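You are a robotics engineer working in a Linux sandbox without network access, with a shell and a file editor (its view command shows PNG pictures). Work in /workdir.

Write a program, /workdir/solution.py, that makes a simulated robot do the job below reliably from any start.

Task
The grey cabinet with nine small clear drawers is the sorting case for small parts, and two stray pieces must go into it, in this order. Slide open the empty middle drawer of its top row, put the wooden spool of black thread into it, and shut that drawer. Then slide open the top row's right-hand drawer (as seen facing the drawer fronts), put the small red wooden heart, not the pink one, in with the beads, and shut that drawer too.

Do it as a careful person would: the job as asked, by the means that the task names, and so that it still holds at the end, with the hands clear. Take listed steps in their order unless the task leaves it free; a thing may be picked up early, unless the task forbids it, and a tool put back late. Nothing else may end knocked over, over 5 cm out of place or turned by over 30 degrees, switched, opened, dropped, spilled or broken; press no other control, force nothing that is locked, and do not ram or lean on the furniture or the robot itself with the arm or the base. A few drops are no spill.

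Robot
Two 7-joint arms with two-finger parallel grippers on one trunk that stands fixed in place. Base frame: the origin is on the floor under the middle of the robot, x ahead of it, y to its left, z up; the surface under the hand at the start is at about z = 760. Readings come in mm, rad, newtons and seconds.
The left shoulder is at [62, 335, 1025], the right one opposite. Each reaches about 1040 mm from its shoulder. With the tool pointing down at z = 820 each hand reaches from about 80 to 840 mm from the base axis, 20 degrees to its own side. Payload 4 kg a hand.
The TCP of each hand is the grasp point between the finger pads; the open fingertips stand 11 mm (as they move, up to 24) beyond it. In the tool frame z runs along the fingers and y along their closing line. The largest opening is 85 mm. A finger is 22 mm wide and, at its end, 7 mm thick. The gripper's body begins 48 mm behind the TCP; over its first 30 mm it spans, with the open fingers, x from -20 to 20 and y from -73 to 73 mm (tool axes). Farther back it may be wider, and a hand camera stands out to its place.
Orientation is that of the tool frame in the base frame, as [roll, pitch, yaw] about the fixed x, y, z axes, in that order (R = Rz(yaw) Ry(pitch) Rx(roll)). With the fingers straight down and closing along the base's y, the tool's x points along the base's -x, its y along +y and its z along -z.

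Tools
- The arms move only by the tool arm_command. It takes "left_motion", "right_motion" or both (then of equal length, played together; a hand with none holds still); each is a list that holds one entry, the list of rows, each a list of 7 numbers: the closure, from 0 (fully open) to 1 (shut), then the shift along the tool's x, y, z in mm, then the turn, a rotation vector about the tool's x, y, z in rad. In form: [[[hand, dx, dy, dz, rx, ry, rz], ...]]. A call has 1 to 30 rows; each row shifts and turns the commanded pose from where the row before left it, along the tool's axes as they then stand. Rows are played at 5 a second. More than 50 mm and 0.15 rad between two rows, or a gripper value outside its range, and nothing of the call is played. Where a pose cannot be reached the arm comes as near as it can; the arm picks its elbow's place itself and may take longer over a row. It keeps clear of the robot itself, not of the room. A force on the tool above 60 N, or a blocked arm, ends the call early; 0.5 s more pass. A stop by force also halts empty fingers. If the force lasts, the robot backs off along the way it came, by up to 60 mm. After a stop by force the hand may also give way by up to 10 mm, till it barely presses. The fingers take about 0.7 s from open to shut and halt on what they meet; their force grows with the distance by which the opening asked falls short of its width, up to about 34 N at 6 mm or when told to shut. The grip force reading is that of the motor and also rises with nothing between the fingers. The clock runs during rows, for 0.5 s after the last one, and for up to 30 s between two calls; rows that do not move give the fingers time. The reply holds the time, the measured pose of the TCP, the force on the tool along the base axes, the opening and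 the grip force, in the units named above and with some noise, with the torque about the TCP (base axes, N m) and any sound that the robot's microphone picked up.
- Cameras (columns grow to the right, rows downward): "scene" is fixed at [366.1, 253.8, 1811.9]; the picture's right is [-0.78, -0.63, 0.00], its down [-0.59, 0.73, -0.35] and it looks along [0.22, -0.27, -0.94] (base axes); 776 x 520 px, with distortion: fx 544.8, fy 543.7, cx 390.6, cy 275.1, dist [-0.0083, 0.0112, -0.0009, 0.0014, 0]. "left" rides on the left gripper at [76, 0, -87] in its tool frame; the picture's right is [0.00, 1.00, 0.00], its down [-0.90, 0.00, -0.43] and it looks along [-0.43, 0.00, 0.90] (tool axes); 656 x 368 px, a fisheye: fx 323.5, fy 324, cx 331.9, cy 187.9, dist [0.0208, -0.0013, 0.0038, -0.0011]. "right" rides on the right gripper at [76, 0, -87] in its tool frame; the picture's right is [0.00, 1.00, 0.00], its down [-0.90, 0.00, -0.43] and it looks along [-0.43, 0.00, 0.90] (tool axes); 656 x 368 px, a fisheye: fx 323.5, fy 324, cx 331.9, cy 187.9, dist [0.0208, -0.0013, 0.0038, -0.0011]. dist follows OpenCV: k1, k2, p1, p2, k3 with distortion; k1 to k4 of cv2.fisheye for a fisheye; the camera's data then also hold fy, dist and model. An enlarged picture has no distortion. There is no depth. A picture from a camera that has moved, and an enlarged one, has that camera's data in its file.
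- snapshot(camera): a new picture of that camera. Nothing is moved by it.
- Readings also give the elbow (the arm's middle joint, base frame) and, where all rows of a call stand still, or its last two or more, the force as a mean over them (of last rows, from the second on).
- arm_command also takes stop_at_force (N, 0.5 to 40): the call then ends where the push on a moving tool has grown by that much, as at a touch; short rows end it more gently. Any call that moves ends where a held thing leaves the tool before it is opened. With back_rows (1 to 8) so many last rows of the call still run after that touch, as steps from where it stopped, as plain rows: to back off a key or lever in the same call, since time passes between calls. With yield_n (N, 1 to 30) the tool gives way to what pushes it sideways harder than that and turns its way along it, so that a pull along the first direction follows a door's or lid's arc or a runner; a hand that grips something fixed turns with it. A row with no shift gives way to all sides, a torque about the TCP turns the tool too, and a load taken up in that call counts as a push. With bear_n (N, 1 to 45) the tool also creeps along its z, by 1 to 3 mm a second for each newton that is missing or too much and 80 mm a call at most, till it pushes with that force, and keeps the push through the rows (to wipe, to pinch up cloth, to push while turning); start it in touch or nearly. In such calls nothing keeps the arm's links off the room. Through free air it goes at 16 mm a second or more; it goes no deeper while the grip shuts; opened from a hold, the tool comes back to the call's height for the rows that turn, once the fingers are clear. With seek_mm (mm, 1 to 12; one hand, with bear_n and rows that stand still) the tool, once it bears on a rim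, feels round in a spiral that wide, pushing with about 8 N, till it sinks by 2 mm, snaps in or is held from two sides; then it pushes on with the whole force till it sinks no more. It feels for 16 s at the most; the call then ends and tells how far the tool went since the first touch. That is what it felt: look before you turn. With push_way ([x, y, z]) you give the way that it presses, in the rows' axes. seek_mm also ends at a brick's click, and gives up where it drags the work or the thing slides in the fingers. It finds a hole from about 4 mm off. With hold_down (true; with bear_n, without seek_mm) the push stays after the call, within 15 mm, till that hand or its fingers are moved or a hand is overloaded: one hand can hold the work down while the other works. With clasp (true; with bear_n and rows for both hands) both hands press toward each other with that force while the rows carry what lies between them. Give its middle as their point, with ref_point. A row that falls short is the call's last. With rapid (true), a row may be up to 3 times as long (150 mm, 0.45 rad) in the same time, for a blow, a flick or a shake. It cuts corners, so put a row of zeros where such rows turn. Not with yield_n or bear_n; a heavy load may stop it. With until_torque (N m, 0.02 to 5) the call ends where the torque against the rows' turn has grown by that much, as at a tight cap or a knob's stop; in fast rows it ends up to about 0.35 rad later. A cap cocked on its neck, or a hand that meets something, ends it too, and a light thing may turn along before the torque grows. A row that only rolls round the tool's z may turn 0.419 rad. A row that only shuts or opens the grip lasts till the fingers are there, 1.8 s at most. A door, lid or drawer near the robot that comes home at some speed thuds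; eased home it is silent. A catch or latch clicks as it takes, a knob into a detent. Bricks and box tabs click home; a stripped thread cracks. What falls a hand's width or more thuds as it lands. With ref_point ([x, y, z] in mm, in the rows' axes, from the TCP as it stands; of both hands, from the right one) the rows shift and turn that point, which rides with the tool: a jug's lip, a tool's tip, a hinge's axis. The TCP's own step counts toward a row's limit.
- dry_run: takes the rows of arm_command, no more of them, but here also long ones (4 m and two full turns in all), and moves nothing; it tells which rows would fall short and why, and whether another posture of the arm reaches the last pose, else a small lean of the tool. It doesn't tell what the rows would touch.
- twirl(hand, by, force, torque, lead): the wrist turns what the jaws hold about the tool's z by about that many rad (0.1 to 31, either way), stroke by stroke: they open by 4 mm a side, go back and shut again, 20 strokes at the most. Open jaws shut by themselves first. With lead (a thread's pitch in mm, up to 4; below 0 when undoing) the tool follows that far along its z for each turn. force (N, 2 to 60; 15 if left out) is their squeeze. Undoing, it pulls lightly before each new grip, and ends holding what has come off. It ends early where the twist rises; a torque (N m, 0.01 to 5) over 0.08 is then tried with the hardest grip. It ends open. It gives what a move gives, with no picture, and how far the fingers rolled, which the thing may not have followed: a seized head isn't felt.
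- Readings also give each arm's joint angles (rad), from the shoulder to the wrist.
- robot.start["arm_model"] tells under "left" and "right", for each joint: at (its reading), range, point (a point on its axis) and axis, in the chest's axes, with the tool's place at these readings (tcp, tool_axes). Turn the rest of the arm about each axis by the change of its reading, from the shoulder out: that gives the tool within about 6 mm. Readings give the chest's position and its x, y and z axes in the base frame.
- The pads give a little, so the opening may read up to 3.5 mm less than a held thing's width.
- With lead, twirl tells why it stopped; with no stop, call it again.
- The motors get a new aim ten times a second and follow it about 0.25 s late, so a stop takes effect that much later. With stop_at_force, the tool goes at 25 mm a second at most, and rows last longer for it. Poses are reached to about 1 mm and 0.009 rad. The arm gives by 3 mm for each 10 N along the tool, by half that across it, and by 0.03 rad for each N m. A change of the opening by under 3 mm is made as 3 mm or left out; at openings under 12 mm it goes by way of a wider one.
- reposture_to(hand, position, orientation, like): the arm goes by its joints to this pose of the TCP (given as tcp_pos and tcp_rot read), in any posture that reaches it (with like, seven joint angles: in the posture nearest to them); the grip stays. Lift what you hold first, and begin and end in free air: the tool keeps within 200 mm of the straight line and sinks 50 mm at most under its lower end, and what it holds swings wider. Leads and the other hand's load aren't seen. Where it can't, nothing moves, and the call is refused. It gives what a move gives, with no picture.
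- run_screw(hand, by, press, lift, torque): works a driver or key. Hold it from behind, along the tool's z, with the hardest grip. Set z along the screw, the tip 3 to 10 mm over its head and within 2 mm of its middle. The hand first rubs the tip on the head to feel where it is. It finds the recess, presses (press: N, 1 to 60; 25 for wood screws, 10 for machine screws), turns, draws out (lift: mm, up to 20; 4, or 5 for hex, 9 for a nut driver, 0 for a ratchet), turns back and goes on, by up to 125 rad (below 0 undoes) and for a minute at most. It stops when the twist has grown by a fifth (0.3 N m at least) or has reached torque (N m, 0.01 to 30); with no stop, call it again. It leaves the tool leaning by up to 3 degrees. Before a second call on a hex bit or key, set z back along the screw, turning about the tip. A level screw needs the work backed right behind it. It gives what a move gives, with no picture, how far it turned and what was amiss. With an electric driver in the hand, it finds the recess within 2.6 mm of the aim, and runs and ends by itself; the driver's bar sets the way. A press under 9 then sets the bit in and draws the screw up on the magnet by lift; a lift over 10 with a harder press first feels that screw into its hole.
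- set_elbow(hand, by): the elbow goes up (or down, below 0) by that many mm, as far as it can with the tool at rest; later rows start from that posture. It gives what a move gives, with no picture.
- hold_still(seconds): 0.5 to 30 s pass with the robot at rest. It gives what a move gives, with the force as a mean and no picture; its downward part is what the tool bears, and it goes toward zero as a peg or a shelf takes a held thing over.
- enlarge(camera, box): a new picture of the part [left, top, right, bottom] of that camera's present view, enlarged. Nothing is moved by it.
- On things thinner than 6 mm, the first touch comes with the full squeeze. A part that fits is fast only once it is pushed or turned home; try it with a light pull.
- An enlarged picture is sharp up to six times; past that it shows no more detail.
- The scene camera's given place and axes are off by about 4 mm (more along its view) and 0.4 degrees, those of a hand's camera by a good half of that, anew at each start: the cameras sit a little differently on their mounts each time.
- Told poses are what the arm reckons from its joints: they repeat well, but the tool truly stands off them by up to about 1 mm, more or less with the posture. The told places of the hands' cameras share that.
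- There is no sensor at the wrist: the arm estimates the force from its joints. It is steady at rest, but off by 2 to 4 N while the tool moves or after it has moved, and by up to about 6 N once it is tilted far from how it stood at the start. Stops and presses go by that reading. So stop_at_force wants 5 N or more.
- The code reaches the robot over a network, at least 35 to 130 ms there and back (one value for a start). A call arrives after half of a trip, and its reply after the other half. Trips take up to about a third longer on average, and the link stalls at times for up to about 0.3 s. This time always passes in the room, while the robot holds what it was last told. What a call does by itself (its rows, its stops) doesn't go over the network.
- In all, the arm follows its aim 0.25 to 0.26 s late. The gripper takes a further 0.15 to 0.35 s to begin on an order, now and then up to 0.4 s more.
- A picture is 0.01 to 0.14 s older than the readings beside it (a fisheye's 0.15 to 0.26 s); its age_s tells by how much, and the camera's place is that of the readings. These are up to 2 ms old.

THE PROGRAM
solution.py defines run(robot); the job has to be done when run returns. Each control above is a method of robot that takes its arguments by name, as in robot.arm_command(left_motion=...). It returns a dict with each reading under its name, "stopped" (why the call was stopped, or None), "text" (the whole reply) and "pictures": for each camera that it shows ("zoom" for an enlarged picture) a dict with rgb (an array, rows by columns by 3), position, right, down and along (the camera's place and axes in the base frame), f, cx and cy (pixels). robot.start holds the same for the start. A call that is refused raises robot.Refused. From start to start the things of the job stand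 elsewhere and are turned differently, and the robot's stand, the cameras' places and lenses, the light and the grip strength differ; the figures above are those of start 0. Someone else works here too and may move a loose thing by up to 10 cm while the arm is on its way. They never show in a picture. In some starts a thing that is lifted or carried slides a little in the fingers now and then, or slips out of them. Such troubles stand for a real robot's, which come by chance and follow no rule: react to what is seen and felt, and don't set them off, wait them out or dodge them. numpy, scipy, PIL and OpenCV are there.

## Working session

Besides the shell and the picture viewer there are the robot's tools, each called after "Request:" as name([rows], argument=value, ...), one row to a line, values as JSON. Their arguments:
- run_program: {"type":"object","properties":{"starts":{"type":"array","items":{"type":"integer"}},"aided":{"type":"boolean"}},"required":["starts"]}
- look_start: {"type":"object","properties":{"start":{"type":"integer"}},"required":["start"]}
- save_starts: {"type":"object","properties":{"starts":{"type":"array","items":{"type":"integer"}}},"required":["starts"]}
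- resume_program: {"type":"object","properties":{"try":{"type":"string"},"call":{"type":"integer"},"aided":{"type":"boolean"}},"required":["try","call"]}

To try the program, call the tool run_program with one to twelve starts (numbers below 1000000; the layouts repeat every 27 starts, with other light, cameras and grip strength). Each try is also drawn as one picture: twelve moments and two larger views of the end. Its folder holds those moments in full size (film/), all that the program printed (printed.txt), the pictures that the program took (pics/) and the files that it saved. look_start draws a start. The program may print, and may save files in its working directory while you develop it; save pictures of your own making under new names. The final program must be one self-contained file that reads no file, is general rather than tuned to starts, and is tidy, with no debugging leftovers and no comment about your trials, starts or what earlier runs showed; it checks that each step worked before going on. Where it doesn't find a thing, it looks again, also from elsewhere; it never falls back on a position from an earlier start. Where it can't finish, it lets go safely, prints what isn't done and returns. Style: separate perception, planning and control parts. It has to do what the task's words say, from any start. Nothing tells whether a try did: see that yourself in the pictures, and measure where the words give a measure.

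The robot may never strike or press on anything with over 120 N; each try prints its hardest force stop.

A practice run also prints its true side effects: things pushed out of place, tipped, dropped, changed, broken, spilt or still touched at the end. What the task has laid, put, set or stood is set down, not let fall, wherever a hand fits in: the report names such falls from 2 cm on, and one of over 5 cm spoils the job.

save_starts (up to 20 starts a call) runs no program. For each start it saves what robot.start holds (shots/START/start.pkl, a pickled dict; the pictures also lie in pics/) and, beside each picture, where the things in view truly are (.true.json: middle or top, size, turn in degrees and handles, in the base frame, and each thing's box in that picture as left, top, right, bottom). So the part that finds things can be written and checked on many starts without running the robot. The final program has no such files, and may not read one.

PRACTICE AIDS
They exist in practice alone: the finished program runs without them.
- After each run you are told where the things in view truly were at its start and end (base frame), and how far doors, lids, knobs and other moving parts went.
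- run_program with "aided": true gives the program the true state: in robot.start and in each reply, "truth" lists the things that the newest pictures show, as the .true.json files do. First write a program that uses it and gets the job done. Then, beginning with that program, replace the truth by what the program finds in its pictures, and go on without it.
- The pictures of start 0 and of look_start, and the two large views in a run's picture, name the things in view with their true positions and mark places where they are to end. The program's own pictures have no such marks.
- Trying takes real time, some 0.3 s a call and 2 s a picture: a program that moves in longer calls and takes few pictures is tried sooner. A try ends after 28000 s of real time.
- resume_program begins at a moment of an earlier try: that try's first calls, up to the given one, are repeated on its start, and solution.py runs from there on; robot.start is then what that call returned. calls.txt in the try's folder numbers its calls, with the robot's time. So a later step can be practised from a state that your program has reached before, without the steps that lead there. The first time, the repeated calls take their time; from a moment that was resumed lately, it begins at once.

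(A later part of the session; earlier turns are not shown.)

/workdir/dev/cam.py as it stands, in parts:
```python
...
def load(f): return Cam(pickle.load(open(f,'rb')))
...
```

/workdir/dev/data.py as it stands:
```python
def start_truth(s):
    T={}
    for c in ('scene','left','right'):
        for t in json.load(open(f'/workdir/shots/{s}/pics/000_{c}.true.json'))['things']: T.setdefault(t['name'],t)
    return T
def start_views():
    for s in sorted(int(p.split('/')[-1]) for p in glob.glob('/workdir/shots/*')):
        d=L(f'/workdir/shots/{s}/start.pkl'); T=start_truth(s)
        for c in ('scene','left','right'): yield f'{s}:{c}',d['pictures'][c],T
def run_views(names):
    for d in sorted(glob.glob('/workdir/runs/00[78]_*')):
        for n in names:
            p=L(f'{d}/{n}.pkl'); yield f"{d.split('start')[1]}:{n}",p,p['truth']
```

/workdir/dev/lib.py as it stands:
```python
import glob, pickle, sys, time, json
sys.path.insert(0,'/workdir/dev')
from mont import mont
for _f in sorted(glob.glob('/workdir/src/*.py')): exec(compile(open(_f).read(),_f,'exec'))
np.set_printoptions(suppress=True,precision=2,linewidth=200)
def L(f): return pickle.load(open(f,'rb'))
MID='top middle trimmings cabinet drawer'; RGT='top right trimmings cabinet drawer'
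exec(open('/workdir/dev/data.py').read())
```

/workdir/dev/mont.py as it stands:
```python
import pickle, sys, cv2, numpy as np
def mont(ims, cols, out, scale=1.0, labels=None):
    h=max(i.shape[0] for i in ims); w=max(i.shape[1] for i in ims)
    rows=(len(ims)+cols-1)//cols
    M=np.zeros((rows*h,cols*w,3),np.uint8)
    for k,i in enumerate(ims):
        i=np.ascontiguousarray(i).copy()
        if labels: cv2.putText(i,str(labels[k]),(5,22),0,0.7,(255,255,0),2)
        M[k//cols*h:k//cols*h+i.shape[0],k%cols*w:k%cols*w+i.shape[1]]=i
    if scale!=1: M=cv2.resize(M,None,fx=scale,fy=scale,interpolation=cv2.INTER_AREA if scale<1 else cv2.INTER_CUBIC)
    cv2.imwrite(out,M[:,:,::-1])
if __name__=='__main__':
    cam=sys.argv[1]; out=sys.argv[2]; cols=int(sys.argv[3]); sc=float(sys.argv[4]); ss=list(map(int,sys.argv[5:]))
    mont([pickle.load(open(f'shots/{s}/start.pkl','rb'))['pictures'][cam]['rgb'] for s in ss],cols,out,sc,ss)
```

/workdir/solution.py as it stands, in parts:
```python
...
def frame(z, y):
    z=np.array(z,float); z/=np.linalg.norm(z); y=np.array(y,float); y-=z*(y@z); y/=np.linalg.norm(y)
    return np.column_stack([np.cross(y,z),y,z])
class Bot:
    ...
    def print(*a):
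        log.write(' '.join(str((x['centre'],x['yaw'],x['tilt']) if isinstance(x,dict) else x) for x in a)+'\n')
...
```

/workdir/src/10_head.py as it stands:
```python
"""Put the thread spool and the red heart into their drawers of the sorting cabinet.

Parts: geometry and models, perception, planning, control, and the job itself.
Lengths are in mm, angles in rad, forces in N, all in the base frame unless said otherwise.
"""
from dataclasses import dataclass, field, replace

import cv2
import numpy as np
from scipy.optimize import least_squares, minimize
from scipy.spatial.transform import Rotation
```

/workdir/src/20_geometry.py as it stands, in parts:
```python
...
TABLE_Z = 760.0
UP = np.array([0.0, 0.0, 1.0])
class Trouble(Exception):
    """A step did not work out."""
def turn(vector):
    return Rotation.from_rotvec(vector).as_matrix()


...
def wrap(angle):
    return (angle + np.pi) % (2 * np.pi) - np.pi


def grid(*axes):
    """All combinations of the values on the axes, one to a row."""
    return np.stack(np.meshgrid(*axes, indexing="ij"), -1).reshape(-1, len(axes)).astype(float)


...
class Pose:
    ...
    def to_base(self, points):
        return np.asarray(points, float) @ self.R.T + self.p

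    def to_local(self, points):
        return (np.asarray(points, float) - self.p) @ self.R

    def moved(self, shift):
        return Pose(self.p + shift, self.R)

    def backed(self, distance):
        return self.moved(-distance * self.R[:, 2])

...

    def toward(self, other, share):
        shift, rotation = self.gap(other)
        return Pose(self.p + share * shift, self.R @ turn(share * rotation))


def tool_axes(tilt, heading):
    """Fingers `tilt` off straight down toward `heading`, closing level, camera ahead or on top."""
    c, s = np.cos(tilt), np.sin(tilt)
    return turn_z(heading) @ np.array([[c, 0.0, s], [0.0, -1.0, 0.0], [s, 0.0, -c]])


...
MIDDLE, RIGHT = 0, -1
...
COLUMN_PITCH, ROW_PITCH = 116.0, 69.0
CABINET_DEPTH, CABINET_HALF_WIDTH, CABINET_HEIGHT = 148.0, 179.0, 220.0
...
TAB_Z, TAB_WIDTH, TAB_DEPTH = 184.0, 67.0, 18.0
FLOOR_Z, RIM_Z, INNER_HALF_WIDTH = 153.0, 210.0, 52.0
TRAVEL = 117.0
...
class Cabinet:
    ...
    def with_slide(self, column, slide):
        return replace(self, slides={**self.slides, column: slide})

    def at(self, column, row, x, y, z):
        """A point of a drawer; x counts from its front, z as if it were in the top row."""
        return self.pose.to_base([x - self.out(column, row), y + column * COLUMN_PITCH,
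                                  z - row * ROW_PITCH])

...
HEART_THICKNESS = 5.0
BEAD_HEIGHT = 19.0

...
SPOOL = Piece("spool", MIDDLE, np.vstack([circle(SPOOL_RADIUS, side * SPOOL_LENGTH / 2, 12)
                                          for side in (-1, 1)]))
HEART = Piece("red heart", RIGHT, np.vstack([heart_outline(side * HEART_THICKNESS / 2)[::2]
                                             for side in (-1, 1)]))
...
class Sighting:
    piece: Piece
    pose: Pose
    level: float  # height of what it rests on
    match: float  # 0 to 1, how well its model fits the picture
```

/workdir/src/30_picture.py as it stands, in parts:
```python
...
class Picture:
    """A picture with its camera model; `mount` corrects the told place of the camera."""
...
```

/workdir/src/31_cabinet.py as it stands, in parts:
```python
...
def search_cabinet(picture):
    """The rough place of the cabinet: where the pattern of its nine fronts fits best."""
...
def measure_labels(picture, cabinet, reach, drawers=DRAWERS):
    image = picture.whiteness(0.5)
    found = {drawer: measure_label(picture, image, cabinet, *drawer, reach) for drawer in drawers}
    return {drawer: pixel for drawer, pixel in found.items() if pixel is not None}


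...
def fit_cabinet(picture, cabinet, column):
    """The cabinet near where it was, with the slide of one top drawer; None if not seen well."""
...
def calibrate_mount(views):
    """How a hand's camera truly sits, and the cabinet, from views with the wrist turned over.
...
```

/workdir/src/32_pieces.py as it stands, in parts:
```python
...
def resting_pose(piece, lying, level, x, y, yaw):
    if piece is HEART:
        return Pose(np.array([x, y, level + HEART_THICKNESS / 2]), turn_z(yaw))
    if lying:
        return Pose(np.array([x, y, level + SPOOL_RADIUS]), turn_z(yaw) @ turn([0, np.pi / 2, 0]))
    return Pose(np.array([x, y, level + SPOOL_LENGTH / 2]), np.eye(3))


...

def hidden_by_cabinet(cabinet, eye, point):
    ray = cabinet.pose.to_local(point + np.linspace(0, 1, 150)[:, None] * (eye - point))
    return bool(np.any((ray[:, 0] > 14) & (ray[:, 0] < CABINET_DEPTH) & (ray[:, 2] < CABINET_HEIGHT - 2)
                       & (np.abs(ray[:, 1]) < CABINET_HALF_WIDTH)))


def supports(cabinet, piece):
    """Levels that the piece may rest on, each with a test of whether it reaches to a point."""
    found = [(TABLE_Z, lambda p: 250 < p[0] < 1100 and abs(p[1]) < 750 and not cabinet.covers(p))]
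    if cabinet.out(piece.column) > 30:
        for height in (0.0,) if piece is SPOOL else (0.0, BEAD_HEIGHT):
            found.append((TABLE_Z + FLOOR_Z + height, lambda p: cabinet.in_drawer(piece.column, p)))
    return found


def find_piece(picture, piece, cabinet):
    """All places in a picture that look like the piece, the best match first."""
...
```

```bash
cd /workdir && cat > src/40_planning.py <<'E'


# ======================================================================================
# Planning
# ======================================================================================

# ---- The hands and what is in their way ----------------------------------------------

SIDES = {"left": 1.0, "right": -1.0}
FULL_OPENING, PAD_HALF_WIDTH = 85.0, 11.0
UPPER_ARM, FOREARM, WRIST_TO_TCP = 421.0, 314.0, 309.5
CAMERA_PLACE, CAMERA_AXIS = np.array([76.0, 0.0, -87.0]), np.array([-0.43, 0.0, 0.903])


def fingertip(opening):
    """How far the fingertips stand beyond the TCP."""
    return float(np.interp(opening, [0, 30, 50, 67, 85], [24, 23, 20.5, 17.5, 11]))


def box_surface(*ranges):
    points = grid(*(np.linspace(low, high, int((high - low) / 22) + 2) for low, high in ranges))
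    return points[np.any((points == points.min(0)) | (points == points.max(0)), 1)]


HAND_BODY = np.vstack([box_surface((-20, 20), (-73, 73), (-100, -66)),     # knuckles
                       box_surface((-54, 45), (-45, 45), (-260, -88)),     # wrist
                       box_surface((62, 98), (-13, 13), (-117, -84)),      # camera
                       box_surface((35, 80), (-45, 45), (-170, -145))])    # camera's base


def hand_shape(opening):
    """Points on the outside of a hand, in the tool frame."""
    back = np.arange(0.0, 91.0, 6.0)
    stations = [0, 37, 48, 57, 90]
    half_width = np.interp(back, stations, [PAD_HALF_WIDTH, PAD_HALF_WIDTH, 14, 15, 19])
    outside = np.minimum(opening / 2 + np.interp(back, stations, [7, 11, 27, 32, 49]), 73)
    fingers = [np.column_stack([x * half_width, y * outside, fingertip(opening) - back])
               for x in (-1, 1) for y in (-1, 1)]
    return np.vstack(fingers + [HAND_BODY])


def outer_boxes(cabinet):
    """The cabinet with its tabs, and its open drawers as solids, in the cabinet's frame."""
    boxes = [[(-TAB_DEPTH, -CABINET_HALF_WIDTH, 0), (CABINET_DEPTH, CABINET_HALF_WIDTH, CABINET_HEIGHT)]]
    for column, slide in cabinet.slides.items():
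        y, half = column * COLUMN_PITCH, INNER_HALF_WIDTH + 4
        boxes.append([(-slide - TAB_DEPTH, y - half, FLOOR_Z - 5), (0, y + half, RIM_Z + 2)])
    return np.array(boxes, float)


def inner_boxes(cabinet, column):
    """What lies round the inside of an open top drawer, in the cabinet's frame."""
    y, far = column * COLUMN_PITCH, 400.0
    return np.array([[(-2, -far, 0), (far, far, CABINET_HEIGHT)],
                     [(-far, y + INNER_HALF_WIDTH, 0), (far, far, RIM_Z)],
                     [(-far, -far, 0), (far, y - INNER_HALF_WIDTH, RIM_Z)],
                     [(-far, -far, 0), (2 - cabinet.out(column), far, RIM_Z)]], float)


def clearance(cabinet, boxes, shape, poses):
    """The least distance between a shape at these poses and the boxes."""
    points = cabinet.pose.to_local(np.vstack([pose.to_base(shape) for pose in poses]))
    gaps = (np.maximum(np.maximum(low - points, points - high), 0.0) for low, high in boxes)
    return float(np.sqrt(min(np.einsum("ij,ij->i", gap, gap).min() for gap in gaps)))


def strain(side, pose):
    """A cost for poses near the arm's limits: folded, stretched, or the upper arm upright."""
    wrist = pose.backed(WRIST_TO_TCP).p - [62.0, side * 335.0, 1025.0]
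    span = np.linalg.norm(wrist)
    if not 275 < span < 722:
        return np.inf
    lean = (np.arccos(wrist[2] / span)
            - np.arccos((UPPER_ARM ** 2 + span ** 2 - FOREARM ** 2) / (2 * UPPER_ARM * span)))
    return max(0, 370 - span) / 40 + max(0, span - 670) / 25 + max(0, 0.25 - lean) * 8


def line(start, goal, pitch=20.0):
    shift, rotation = start.gap(goal)
    count = int(max(np.linalg.norm(shift), 120 * np.linalg.norm(rotation)) / pitch) + 2
    return [start.toward(goal, share) for share in np.linspace(0, 1, count)]


def plan_routes(side, cabinet, shape, start, goal):
    """Ways from start to goal that keep clear of the cabinet, as lists of poses, short ones first."""
    boxes, back = outer_boxes(cabinet), -cabinet.pose.R[:, 0]
    margin = min(20.0, clearance(cabinet, boxes, shape, [start, goal]) - 2.0)

    def detours(pose):
        heights = {0.0, max(0.0, max(start.p[2], goal.p[2]) - pose.p[2]),
                   max(0.0, TABLE_Z + CABINET_HEIGHT + 75 - pose.p[2])}
        return [pose.moved(distance * back + height * UP) for distance in (0, 50, 110, 180) for height in heights]

    def cost(route):
        stops = np.array([pose.p for pose in [start] + route])
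        return (np.linalg.norm(np.diff(stops, axis=0), axis=1).sum() / 60
                + sum(strain(side, pose) for pose in (route[0], route[0].toward(route[1], 0.5), route[1])))

    routes = [(cost(route), route) for route in ([a, b, goal] for a in detours(start) for b in detours(goal))]
    for price, route in sorted(routes, key=lambda entry: entry[0]):
        if np.isfinite(price) and all(clearance(cabinet, boxes, shape, line(a, b)) >= max(margin, 1.0)
                                      for a, b in zip([start] + route, route)):
            yield route
E
cat > src/50_control.py <<'E'


# ======================================================================================
# Control
# ======================================================================================

class Hand:
    """One arm with its gripper and its camera."""

    def __init__(self, robot, name):
        self.robot, self.name, self.side = robot, name, SIDES[name]
        self.mount = np.zeros(6)
        self.held = None
        self.read(robot.start)
        self.aim, self.opening = self.pose, self.width

    def read(self, reply):
        self.pose = Pose(np.array(reply[f"{self.name}_tcp_pos"], float),
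                         Rotation.from_euler("xyz", reply[f"{self.name}_tcp_rot"]).as_matrix())
        self.width = reply[f"{self.name}_gripper_width"]
        self.stopped = reply["stopped"]

    def is_at(self, pose, within=5.0):
        shift, rotation = self.pose.gap(pose)
        return np.linalg.norm(shift) < within and np.linalg.norm(rotation) < 0.04

    def rows(self, poses):
        closure = float(np.clip(1 - self.opening / FULL_OPENING, 0, 1))
        rows = []
        for last, pose in zip([self.aim] + poses, poses):
            shift, rotation = last.gap(pose)
            rows.append([closure, *(last.R.T @ shift).tolist(), *rotation.tolist()])
        return {f"{self.name}_motion": [rows]}

    def play(self, poses, **options):
        """Runs through the poses, one to a row. False if the arm was stopped or fell short."""
        for first in range(0, len(poses), 30):
            part = poses[first:first + 30]
            self.read(self.robot.arm_command(**self.rows(part), **options))
            arrived = not self.stopped and self.is_at(part[-1], 12.0)
            self.aim = part[-1] if arrived else self.pose
            if not arrived:
                return False
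        return True

    def steps(self, goals, stride):
        """Poses along straight lines through the goals, eased at the ends of each."""
        poses = []
        for start, goal in zip([self.aim] + goals, goals):
            shift, rotation = start.gap(goal)
            rows = max(np.linalg.norm(shift) / stride, np.linalg.norm(rotation) / 0.13)
            if rows > 0.01:
                ramp = [0.4] if stride > 3 else []
                sizes = np.cumsum(ramp + [1.0] * int(np.ceil(rows)) + ramp)
                poses += [start.toward(goal, share) for share in sizes / sizes[-1]]
        return poses

    def move(self, *goals, stride=35.0, **options):
        return self.play(self.steps(list(goals), stride), **options)

    def reposture(self, pose, joints):
        self.read(self.robot.reposture_to(hand=self.name, position=pose.p.tolist(), like=list(joints),
                                          orientation=Rotation.from_matrix(pose.R).as_euler("xyz").tolist()))
        self.aim = pose if self.is_at(pose) else self.pose
E
cat > dev/e5.py <<'E'

def run(robot):
    rad=np.radians
    H={n:Hand(robot,n) for n in SIDES}
    def show(h,tag):
        r=robot.hold_still(seconds=0.5); old=h.pose; h.read(r)
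        print(h.name[0],tag,'t',round(r['clock']),'err',np.round(old.p-h.aim.p,1),np.round(h.pose.p-h.aim.p,1),round(np.linalg.norm(h.pose.gap(h.aim)[1]),3),r[h.name+'_joint angles'],np.round(r[h.name+'_elbow']))
    for h in H.values():
        s=h.side
        R=tool_axes(rad(-30),np.pi-s*0.25)
        h.reposture(Pose(np.array([470,s*210,1090.]),R),[0,0.4,-0.5,1.6,0,0.8,2.6]); show(h,'survey')
        home=Pose(np.array([520,s*400,980.]),tool_axes(rad(10),0))
        h.reposture(home,[-0.4,0.5,-0.4,1.6,0.2,1.0,-0.5]); show(h,'home')
    for h in H.values():
        s=h.side; home=h.aim
        seq=[('tabview',[598,70 if s>0 else -46,985],58,0),('tabview open',[485,70 if s>0 else -146,985],58,0),('near',[410,s*300,870],10,-s*60),('near2',[410,s*300,870],0,s*100),('over',[650,s*70,1030],25,0),('far',[650,-s*100,880],20,-s*45)]
        for tag,p,t,a in seq:
            g=Pose(np.array(p,float),tool_axes(rad(t),rad(a)))
            d=robot.dry_run(**h.rows([g]))
            if tag=='tabview' and s>0: print(d)
            ok=h.move(g); show(h,f"{tag} {ok} strain {strain(s,g):.1f}")
        h.move(home); show(h,'home')
    h=H['left']; print(robot.dry_run(**h.rows([Pose(np.array([500,-380,980.]),h.aim.R)])))
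    print(robot.dry_run(**h.rows([Pose(np.array([1000,380,980.]),h.aim.R)])))
E
cat src/*.py dev/e5.py > solution.py
```

```text
(no output)
```

Request:
run_program(starts=[4])

```text
start 4: the program ran to its end; ended at 97 s after 50 calls; force stops 0; side effects: none; picture: runs/009_start4/film.png
truly, at the start (base frame, mm): top middle trimmings cabinet drawer middle [850.0, 20.0, 929.0], slid to 0.0 (shut 0.0, open 117.0); thread spool middle [548.0, 313.0, 781.0], turned -35.0 degrees; top middle trimmings cabinet drawer inside top [852.0, 20.0, 913.0], turned -90.0 degrees; top right trimmings cabinet drawer middle [850.0, -96.0, 929.0], slid to 0.0 (shut 0.0, open 117.0); wooden heart middle [586.0, -127.0, 762.0], turned -34.0 degrees; top right trimmings cabinet drawer inside top [851.0, -96.0, 913.0], turned -90.0 degrees
truly, at the end (base frame, mm): top middle trimmings cabinet drawer middle [850.0, 20.0, 929.0], slid to 0.0 (shut 0.0, open 117.0); thread spool middle [548.0, 313.0, 781.0], turned -35.0 degrees; top right trimmings cabinet drawer middle [850.0, -96.0, 929.0], slid to 0.0 (shut 0.0, open 117.0); wooden heart middle [586.0, -127.0, 762.0], turned -34.0 degrees; top right trimmings cabinet drawer inside top [851.0, -96.0, 913.0], turned -90.0 degrees; length of yarn middle [676.0, 347.0, 768.0]; wooden star middle [720.0, -417.0, 762.0], turned -65.0 degrees; wooden heart middle [715.0, -466.0, 762.0], turned -40.0 degrees; wooden star middle [720.0, -516.0, 762.0], turned -15.0 degrees; leaf-patterned jar middle [631.0, 651.0, 827.0], turned 90.0 degrees; pearl flower middle [755.0, -316.0, 762.0], turned -22.0 degrees; pearl flower middle [755.0, -298.0, 762.0], turned -39.0 degrees; pearl flower middle [755.0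, -280.0, 762.0], turned -56.0 degrees; pearl flower middle [775.0, -316.0, 762.0], turned 63.0 degrees; pearl flower middle [755.0, -262.0, 762.0], turned -73.0 degrees; pearl flower middle [775.0, -298.0, 762.0], turned 46.0 degrees
truly, parts that move: top middle trimmings cabinet drawer slides from 0 (shut) to 117 (open) mm: 0 at the start, 0 to 0 on the way, 0 at the end; top right trimmings cabinet drawer slides from 0 (shut) to 117 (open) mm: 0 at the start, 0 to 0 on the way, 0 at the end; top left trimmings cabinet drawer slides from 0 (shut) to 117 (open) mm: 0 at the start, 0 to 0 on the way, 0 at the end; banding wheel head turns from 0 (shut) to 360 (open) degrees: -0 at the start, -0 to -0 on the way, -0 at the end; glue gun switch slides from 0 (shut) to 13 (open) mm: 0 at the start, 0 to 0 on the way, 0 at the end; middle right trimmings cabinet drawer slides from 0 (shut) to 117 (open) mm: 0 at the start, 0 to 0 on the way, 0 at the end
 0.372, -0.271, 2.239, 1.731, 0.915, -2.475] [ 170.  226. 1417.]
l near True strain 0.4 t 45 err [-0.8  0.   0.1] [-0.8 -0.4  0. ] 0.003 [0.236, 0.325, 0.36, 2.178, 2.676, -0.639, -1.621] [ 194.  304. 1423.]
l near2 False strain 0.0 t 52 err [0. 0. 0.] [-0.1  0.1  0.2] 0.002 [0.85, 1.529, 2.194, 2.147, 1.936, -2.049, -3.054] [ 349.   24. 1038.]
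l over True strain 0.0 t 56 err [ 1.1  0.5 -0.1] [ 0.9  0.8 -0.5] 0.005 [1.082, 1.246, 2.053, 1.271, 1.641, -1.693, -2.864] [ 261.  -17. 1154.]
l far True strain 0.0 t 60 err [ 1.8  0.4 -1.3] [ 1.9  0.6 -0.8] 0.005 [1.063, 1.405, 1.806, 1.044, 1.356, -1.607, -2.395] [ 274.  -27. 1088.]
l home t 65 err [-0.8  0.3  0.1] [-0.8  0.3  0.2] 0.003 [0.682, 1.035, 1.89, 1.745, 2.0, -1.682, -1.962] [ 352.  111. 1235.]
r tabview True strain 0.0 t 70 err [0.4 0.7 0.7] [0.1 0.3 0.5] 0.003 [0.703, 0.501, -0.129, 1.97, 1.798, 0.728, -2.327] [ 217. -204. 1394.]
r tabview open True strain 2.3 t 73 err [ 0.1 -0.2  0.4] [ 0.3  0.  -0.1] 0.003 [0.679, 0.269, -0.195, 2.424, 1.965, 0.815, -2.623] [ 150. -265. 1431.]
r near True strain 0.4 t 78 err [-0.3  0.4 -0.2] [-0.1  0.5  0.1] 0.004 [-0.229, 0.33, -0.222, 2.164, 2.991, -0.574, -1.953] [ 190. -366. 1423.]
r near2 False strain 0.0 t 84 err [0. 0. 0.] [-0.2 -0.2  0. ] 0.002 [0.85, 1.529, 2.194, 2.142, 1.936, -2.049, -3.061] [ 349.  -24. 1037.]
r over True strain 0.0 t 88 err [ 0.  -1.   0.3] [-0.4 -0.8  0.2] 0.005 [1.094, 1.215, 2.004, 1.271, 1.689, -1.656, -2.866] [ 254.   16. 1166.]
r far True strain 0.0 t 92 err [-0.5  0.  -0.2] [-0.2 -0.4  0.7] 0.004 [1.073, 1.374, 1.744, 1.059, 1.41, -1.567, -2.377] [ 268.   28. 1101.]
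r home t 97 err [-0.6 -0.6 -0.8] [-0.5 -0.2 -1.1] 0.002 [0.672, 1.058, 1.911, 1.749, 1.979, -1.71, -1.943] [ 358. -111. 1226.]
{'stopped': None, 'text': 'left hand would fall short: row 1 (row 1: the arm would meet the other arm; short by 387.0 mm and 0.0 rad; no clear posture reaches the last pose from here)', 'left hand would fall short': 'row 1 (row 1: the arm would meet the other arm; short by 387.0 mm and 0.0 rad; no clear posture reaches the last pose from here)', 'pictures': {}}
{'stopped': None, 'text': 'left hand would fall short: row 1 (row 1: joint 4, 7 at its end (1 is at the shoulder); short by 199.0 mm and 0.0 rad; no clear posture reaches the last pose from here)', 'left hand would fall short': 'row 1 (row 1: joint 4, 7 at its end (1 is at the shoulder); short by 199.0 mm and 0.0 rad; no clear posture reaches the last pose from here)', 'pictures': {}}
```

```bash
cd /workdir && cut -c1-260 runs/009_start4/printed.txt | head -9; head -20 runs/009_start4/calls.txt | cut -c1-200
```

```text
l survey t 4 err [ 0.2 -0.1  0.7] [ 0.1 -0.2 -0.3] 0.003 [0.339, -0.072, 0.038, 1.922, 0.037, 0.768, 3.074] [  34.  345. 1445.]
l home t 15 err [-0.2 -0.1  0.3] [-0.3 -0.2  0.2] 0.005 [-0.644, 0.389, -0.649, 1.702, 0.269, 0.962, -0.086] [ 181.  429. 1416.]
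r survey t 22 err [ 0.6 -0.3 -0.3] [ 0.5 -0.1  0. ] 0.007 [0.48, -0.075, 0.173, 1.922, 0.049, 0.775, 3.061] [  36. -349. 1444.]
r home t 33 err [ 0.1 -0.6 -0.2] [ 0.1 -0.5 -0.1] 0.002 [-0.649, 0.393, -0.658, 1.702, 0.278, 0.962, -0.089] [ 181. -430. 1415.]
{'stopped': None, 'text': 'every row is in reach', 'every row is in reach': '', 'pictures': {}}
l tabview True strain 0.0 t 38 err [-0.2 -1.1  0. ] [-0.1 -0.9 -0.1] 0.006 [0.634, 0.478, -0.166, 2.018, 1.848, 0.724, -2.346] [ 219.  220. 1399.]
l tabview open True strain 0.9 t 41 err [-0.4 -0.8  0.7] [ 0.1 -0.5  0.3] 0.002 [0.794, 0.372, -0.271, 2.239, 1.731, 0.915, -2.475] [ 170.  226. 1417.]
l near True strain 0.4 t 45 err [-0.8  0.   0.1] [-0.8 -0.4  0. ] 0.003 [0.236, 0.325, 0.36, 2.178, 2.676, -0.639, -1.621] [ 194.  304. 1423.]
l near2 False strain 0.0 t 52 err [0. 0. 0.] [-0.1  0.1  0.2] 0.002 [0.85, 1.529, 2.194, 2.147, 1.936, -2.049, -3.054] [ 349.   24. 1038.]
1 3.3 s reposture_to
2 4.4 s hold_still
3 14.2 s reposture_to
4 15.3 s hold_still
5 21.1 s reposture_to
6 22.2 s hold_still
7 32.0 s reposture_to
8 33.2 s hold_still
9 33.3 s dry_run
10 37.0 s arm_command
11 38.1 s hold_still
12 38.2 s dry_run
13 40.0 s arm_command
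14 41.0 s hold_still
15 41.1 s dry_run
16 44.3 s arm_command
17 45.4 s hold_still
18 45.5 s dry_run
19 50.6 s arm_command
20 51.7 s hold_still
```

```bash
cd /workdir && cat > src/41_arm.py <<'E'


class Arm:
    """An arm's kinematics, to foresee how its joints move while the tool follows a way."""

    def __init__(self, start, name):
        model = start["arm_model"][name]
        chest = Pose(np.array(start["chest position"], float), np.array(start["chest axes"], float).T)
        self.side = SIDES[name]
        self.zero, self.limits = np.array(model["at"]), np.array(model["range"])
        self.points, self.axes = chest.to_base(model["point"]), np.array(model["axis"]) @ chest.R.T
        u, _, vt = np.linalg.svd(chest.R @ np.array(model["tool_axes"]).T)
        self.tool = Pose(chest.to_base(model["tcp"]), u @ vt)

    def forward(self, joints):
        """The tool's pose and its Jacobian."""
        R, p, axes, points = np.eye(3), np.zeros(3), [], []
        for axis, point, step in zip(self.axes, self.points, turn(self.axes * (joints - self.zero)[:, None])):
            axes.append(R @ axis)
            points.append(R @ point + p)
            R, p = R @ step, R @ (point - step @ point) + p
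        tool = Pose(R @ self.tool.p + p, R @ self.tool.R)
        return tool, np.vstack([np.cross(axes, tool.p - points).T / 300, np.transpose(axes)])

    def follow(self, joints, poses):
        """The joints after the poses; None if the way leads near a limit or a singular posture."""
        for pose in poses:
            before = joints
            for _ in range(2):
                tool, jacobian = self.forward(joints)
                shift, rotation = tool.gap(pose)
                error = np.append(shift / 300, tool.R @ rotation)
                joints = joints + jacobian.T @ np.linalg.solve(jacobian @ jacobian.T + 1e-4 * np.eye(6), error)
        return joints
E
cat > dev/t13.py <<'E'
exec(open('/workdir/dev/lib.py').read())
st=L('shots/4/start.pkl'); rad=np.radians
for n,s in SIDES.items():
    A=Arm(st,n); q=np.array([-0.644, 0.389, -0.649, 1.702, 0.269, 0.962, -0.086])
    cur=Pose(np.array([520,s*400,980.]),tool_axes(rad(10),0)); print(A.forward(q)[0].gap(cur))
    seq=[('tabview',[598,70 if s>0 else -46,985],58,0),('tabview open',[485,70 if s>0 else -146,985],58,0),('near',[410,s*300,870],10,-s*60),('near2',[410,s*300,870],0,s*100)]
    for tag,p,t,a in seq:
        g=Pose(np.array(p,float),tool_axes(rad(t),rad(a))); t0=time.time(); ln=line(cur,g); q=A.follow(q,ln); cur=g; print(n,tag,q,len(ln),round(time.time()-t0,3))
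for d in sorted(glob.glob('runs/00[78]_*')):
    V=[]
    for n in ('survey_right','pre_o0'):
        p=L(f'{d}/{n}.pkl'); V.append((p,search_cabinet(Picture(p))))
    m,c=calibrate_mount(V); h=p['truth'][MID]['handles'][0]
    print(np.array([c.x-h[0]-7.6,c.y-h[1],np.degrees(c.yaw)]),m[:3],np.degrees(m[3:]))
E
python3 dev/t13.py; grep '^r tabview' runs/009_start4/printed.txt | cut -c1-200
```

```text
(array([ 0.9 ,  0.39, -0.11]), array([ 0., -0.,  0.]))
left tabview [ 0.67  0.47 -0.11  2.02  1.86  0.7  -2.37] 18 0.005
left tabview open [ 0.85  0.37 -0.2   2.24  1.74  0.89 -2.49] 7 0.002
left near [ 0.13  0.32  0.23  2.17  2.74 -0.62 -1.68] 15 0.004
left near2 [ 0.85  0.53  1.08  2.1   2.52 -0.87 -4.3 ] 18 0.005
(array([ 1.1 , -0.15, -0.13]), array([-0., -0., -0.]))
right tabview [ 0.7   0.5  -0.13  1.97  1.79  0.73 -2.32] 20 0.006
right tabview open [ 0.69  0.27 -0.18  2.42  1.96  0.81 -2.62] 9 0.003
right near [-0.66  0.44 -0.8   2.15  3.45 -0.59 -2.41] 12 0.003
right near2 [ 0.16  0.36  0.1   2.08  3.09 -0.71 -4.92] 18 0.005
[-0.91  0.1  -0.01] [-0.45  0.58 -2.57] [ 0.14  0.27 -0.05]
[ 1.24 -0.79  0.03] [ 1.45  0.8  -2.58] [-0.24  0.01 -0.09]
[0.3  0.74 0.07] [-1.11 -2.49 -1.62] [-0.11  0.11 -0.19]
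[-0.86 -0.31  0.06] [ 0.57 -0.03  3.54] [ 0.17 -0.03  0.12]
[ 1.04 -0.93 -0.02] [ 0.07  0.59 -1.76] [-0.02  0.01  0.09]
[-1.22 -0.21 -0.07] [1.17 1.42 0.62] [-0.06  0.26 -0.01]
[-0.12 -1.05 -0.14] [-0.5  -1.45 -4.35] [-0.03 -0.12  0.11]
r tabview True strain 0.0 t 70 err [0.4 0.7 0.7] [0.1 0.3 0.5] 0.003 [0.703, 0.501, -0.129, 1.97, 1.798, 0.728, -2.327] [ 217. -204. 1394.]
r tabview open True strain 2.3 t 73 err [ 0.1 -0.2  0.4] [ 0.3  0.  -0.1] 0.003 [0.679, 0.269, -0.195, 2.424, 1.965, 0.815, -2.623] [ 150. -265. 1431.]
```

```bash
cd /workdir && rm src/41_arm.py && python3 - <<'E'
p='src/40_planning.py'; s=open(p).read()
s=s[:s.index('def strain(')]
s+='''# ---- The arms and their ways ---------------------------------------------------------

# The arms mirror each other, so one set of joint angles serves for both.
SURVEY_JOINTS = np.array([0.5, 0.1, 0.0, 1.8, 0.0, 0.8, 2.6])
HOME_JOINTS = np.array([-0.64, 0.39, -0.65, 1.70, 0.27, 0.96, -0.09])
EASY_JOINTS = np.array([[-2.2, 2.2], [0.08, 1.9], [-1.6, 1.6], [0.15, 2.49],
                        [-2.6, 2.6], [-1.95, 1.95], [-2.9, 2.9]])


def line(start, goal):
    shift, rotation = start.gap(goal)
    count = int(max(np.linalg.norm(shift) / 20, np.linalg.norm(rotation) / 0.12)) + 2
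    return [start.toward(goal, share) for share in np.linspace(0, 1, count)]


class Arm:
    """An arm's kinematics, to foresee how its joints move while the tool follows a way."""

    def __init__(self, start, name):
        model = start["arm_model"][name]
        chest = Pose(np.array(start["chest position"], float), np.array(start["chest axes"], float).T)
        self.side, self.zero = SIDES[name], np.array(model["at"])
        self.points, self.axes = chest.to_base(model["point"]), np.array(model["axis"]) @ chest.R.T
        u, _, vt = np.linalg.svd(chest.R @ np.array(model["tool_axes"]).T)
        self.tool = Pose(chest.to_base(model["tcp"]), u @ vt)
        self.home = Pose(np.array([520.0, self.side * 400, TABLE_Z + 220]), tool_axes(np.radians(10), 0.0))

    def forward(self, joints):
        """The tool's pose and its Jacobian, with lengths in units of the forearm."""
        R, p, axes, points = np.eye(3), np.zeros(3), [], []
        for axis, point, step in zip(self.axes, self.points, turn(self.axes * (joints - self.zero)[:, None])):
            axes.append(R @ axis)
            points.append(R @ point + p)
            R, p = R @ step, R @ (point - step @ point) + p
        tool = Pose(R @ self.tool.p + p, R @ self.tool.R)
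        return tool, np.vstack([np.cross(axes, tool.p - points).T / FOREARM, np.transpose(axes)])

    def follow(self, joints, poses):
        """The joints after straight lines through the poses; None if they are not easy to follow."""
        for pose in (pose for start, goal in zip(poses, poses[1:]) for pose in line(start, goal)):
            before = joints
            for _ in range(2):
                tool, jacobian = self.forward(joints)
                shift, rotation = tool.gap(pose)
                error = np.append(shift / FOREARM, tool.R @ rotation)
                joints = joints + jacobian.T @ np.linalg.solve(jacobian @ jacobian.T + 1e-4 * np.eye(6), error)
            beyond = (joints < EASY_JOINTS[:, 0]) | (joints > EASY_JOINTS[:, 1])
            if beyond.any() or np.abs(joints - before).max() > 0.6:
                return None
        return joints

    def strain(self, pose):
        """A cost for poses where the arm is folded, stretched, or has its upper arm upright."""
        wrist = pose.backed(WRIST_TO_TCP).p - self.points[1]
        span = np.linalg.norm(wrist)
        if not 262 < span < 726:
            return np.inf
        lean = (np.arccos(wrist[2] / span)
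                - np.arccos((UPPER_ARM ** 2 + span ** 2 - FOREARM ** 2) / (2 * UPPER_ARM * span)))
        return max(0, 370 - span) / 40 + max(0, span - 670) / 25 + max(0, 0.25 - lean) * 8


def cheapest_first(entries):
    return [item for cost, item in sorted(entries, key=lambda entry: entry[0]) if np.isfinite(cost)]


def clear_routes(arm, cabinet, shape, start, goal):
    """Ways from start to goal that keep clear of the cabinet, as lists of poses, short ones first."""
    boxes, back = outer_boxes(cabinet), -cabinet.pose.R[:, 0]
    margin = min(20.0, 0.8 * clearance(cabinet, boxes, shape, [start, goal]))

    def detours(pose):
        levels = (pose.p[2], start.p[2], goal.p[2], TABLE_Z + CABINET_HEIGHT + 60)
        rises = {max(0.0, level - pose.p[2]) for level in levels}
        return [pose.moved(distance * back + rise * UP) for distance in (0, 50, 110, 180) for rise in rises]

    def cost(a, b):
        legs = np.linalg.norm(np.diff([start.p, a.p, b.p, goal.p], axis=0), axis=1)
        return legs @ [1.05, 1.0, 1.05] / 60 + (arm.strain(a) + arm.strain(a.toward(b, 0.5)) + arm.strain(b)) / 3

    for route in cheapest_first((cost(a, b), [start, a, b, goal]) for a in detours(start) for b in detours(goal)):
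        if all(clearance(cabinet, boxes, shape, line(a, b)) >= margin for a, b in zip(route, route[1:])):
            yield route


def plan_route(arm, joints, cabinet, shape, start, goal, then=()):
    """A clear way that the arm follows with ease, and `then` too, with the joints at its end.

    Without one, both are None.
    """
    for route in islice(clear_routes(arm, cabinet, shape, start, goal), 8):
        after = arm.follow(joints, route + list(then))
        if after is not None:
            return route, after
    return None, None


def waiting_pose(arm, cabinet, grasp):
    """Where a hand holds its piece low over the table, leaving the drawer to the other hand."""
    place = cabinet.pose.to_base([-190.0, grasp.piece.column * COLUMN_PITCH + arm.side * 300, 0.0])
    return Pose(np.append(place[:2], grasp.pose.p[2] + LIFT), tool_axes(grasp.tilt, 0.0))


# ---- Where to look from --------------------------------------------------------------

def survey_poses(arm):
    """Views over the table, with the camera on the robot's side of the hand."""
    return [Pose(np.array([x, arm.side * y, TABLE_Z + z]), tool_axes(np.radians(-tilt), np.pi))
            for x, y, z, tilt in ((450, 150, 360, 30), (480, 80, 340, 38), (450, 230, 400, 35))]


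def view_poses(arm, cabinet, point, distance):
    """Clear poses, with their costs, from which the hand's camera looks straight at a point."""
    boxes, shape = outer_boxes(cabinet), hand_shape(FULL_OPENING)
    for tilt, heading in np.radians(grid([0, 10, 25, 40, 52], np.arange(-90, 91, 30))):
        axes = tool_axes(tilt, heading)
        eye = point - distance * axes @ CAMERA_AXIS
        pose = Pose(eye - axes @ CAMERA_PLACE, axes)
        cost = arm.strain(pose) + 2 * abs(tilt - 0.7) + 0.5 * abs(heading) - arm.side * point[1] / 100
        in_front = pose.p[0] < cabinet.x + 20 and abs(pose.p[1]) < 520
        if (np.isfinite(cost) and in_front and not hidden_by_cabinet(cabinet, eye, point)
                and clearance(cabinet, boxes, shape, [pose]) > 25):
            yield cost, pose


def search_points(cabinet):
    """Points of the table whose views together cover what the hands can reach."""
    return cabinet.pose.to_base([(-90, 0, 0), (-120, 270, 0), (-120, -270, 0), (-280, 230, 0),
                                 (-280, -230, 0), (-280, 0, 0), (60, 300, 0), (60, -300, 0)])


# ---- Drawers -------------------------------------------------------------------------

OPEN_SLIDE, OPEN_ENOUGH, SHUT_SLIDE, SHUT_ENOUGH = TRAVEL - 4.0, 105.0, -2.0, 1.2


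def tab_pose(cabinet, column, back=0.0, up=0.0):
    """The pose that pinches a top drawer's tab by its ends, or one drawn back from it."""
    return Pose(cabinet.at(column, 0, -TAB_DEPTH - 3.6 - back, 0.0, TAB_Z + 1 + up),
                tool_axes(np.radians(58), cabinet.yaw))


def front_views(cabinet, column):
    """Poses from which the camera sees the cabinet's front, the usual one first."""
    aside = cabinet.pose.R[:, 1] * (50 if column == RIGHT else 25)
    return [tab_pose(cabinet, column, 110, 40), tab_pose(cabinet, column, 110, 70).moved(aside),
            tab_pose(cabinet, column, 125, 15).moved(-aside / 2)]


# ---- Taking a piece and setting it down ----------------------------------------------

LOOK_BACK, LIFT = 70.0, 55.0


@dataclass(frozen=True)
class Grasp:
    hand: str
    piece: Piece
    tilt: float
    heading: float
    pose: Pose
    width: float
    load: np.ndarray  # the piece's hull in the tool frame

    @property
    def opening(self):
        return self.width + 20

    @property
    def release(self):
        return self.width + 7

    @property
    def look(self):
        return self.pose.backed(LOOK_BACK)

    @property
    def lifted(self):
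        """Drawn back the way the hand came, and high enough to be carried."""
        return self.look.moved(max(0.0, LIFT - LOOK_BACK * np.cos(self.tilt)) * UP)

    @property
    def shape(self):
        return np.vstack([hand_shape(self.width), self.load])


def make_grasp(hand, sighting, tilt, heading):
    """The fingers' lowest corners keep a gap to the table; their line crosses the piece's middle."""
    gap, crossing = (1.0, 25.0) if sighting.piece is HEART else (3.0, 14.0) if sighting.lying else (14.0, 34.0)
    axes, hull = tool_axes(tilt, heading), sighting.pose.to_base(sighting.piece.hull)
    across = (hull - sighting.pose.p) @ axes[:, 1]
    middle = sighting.pose.p + axes[:, 1] * (across.max() + across.min()) / 2
    tips_height = gap + PAD_HALF_WIDTH * np.sin(tilt)
    tips = np.append(middle[:2], sighting.level + crossing) + axes[:, 2] * (crossing - tips_height) / np.cos(tilt)
    pose = Pose(tips, axes).backed(fingertip(np.ptp(across)))
    return Grasp(hand, sighting.piece, tilt, heading, pose, float(np.ptp(across)), pose.to_local(hull))


def grasp_headings(sighting):
    """Headings that give a steady grip, with their costs."""
    if sighting.piece is HEART:
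        yaw = np.arctan2(sighting.pose.R[1, 0], sighting.pose.R[0, 0])
        return [(wrap(yaw + k * np.pi / 4), (1.5, 4.0, 0.0, 4.0)[k % 4]) for k in range(8)]
    if sighting.lying:
        yaw = np.arctan2(sighting.pose.R[1, 2], sighting.pose.R[0, 2])
        return [(wrap(yaw + k * np.pi / 2), (0.0, 4.0)[k % 2]) for k in range(4)]
    return [(heading, 0.0) for heading in np.radians(np.arange(-120, 121, 15))]


def placement_pose(cabinet, grasp, tilt):
    """The held piece just over the drawer's floor: mid-drawer, or in the free part behind the beads."""
    axes, column = tool_axes(tilt, cabinet.yaw), grasp.piece.column
    spot = cabinet.at(column, 0, cabinet.out(column) * (0.7 if column == RIGHT else 0.55), 0.0, FLOOR_Z + 1)
    middle = axes @ (grasp.load.mean(0) * [1, 0, 1])
    return Pose(spot - np.append(middle[:2], (grasp.shape @ axes[2]).min()), axes)


def over_rim(pose):
    return pose.moved((RIM_Z - FLOOR_Z + 16) * UP)


def plan_placement(arm, cabinet, grasp):
    """Where the hand lets go in the open drawer, with a cost; the pose is None if nothing fits."""
    boxes = inner_boxes(cabinet, grasp.piece.column)
    shape = np.vstack([hand_shape(grasp.release), grasp.load])
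    best = (np.inf, None)
    for tilt in np.radians(np.arange(0, 51, 5)):
        lowest = placement_pose(cabinet, grasp, tilt)
        cost = arm.strain(over_rim(lowest)) + abs(tilt - grasp.tilt) * (6 if grasp.piece is HEART else 20)
        for rise in np.arange(0.0, 16.0, 3.0):
            pose = lowest.moved(rise * UP)
            if cost + rise / 3 < best[0] and clearance(cabinet, boxes, shape, [pose]) > 1.0:
                best = (cost + rise / 3, pose)
    return best


def ranked_grasps(arms, cabinet, sighting, bias):
    """Grasps that keep clear of the cabinet, the best first; `bias` adds a cost to each."""
    boxes, piece, entries = outer_boxes(cabinet), sighting.piece, []
    opened = cabinet.with_slide(piece.column, OPEN_SLIDE)
    tilts = np.radians([0, 10, 20, 30, 42] if piece is HEART else [0, 10, 15, 20, 25, 30, 35, 45, 60])
    for name, arm in arms.items():
        own = (name == "left") == (piece is SPOOL)
        for tilt in tilts:
            placing = {}
            for heading, cost in grasp_headings(sighting):
                grasp = make_grasp(name, sighting, tilt, heading)
                cost += arm.strain(grasp.pose) + arm.strain(grasp.look) + 0.6 * abs(heading) + bias(grasp)
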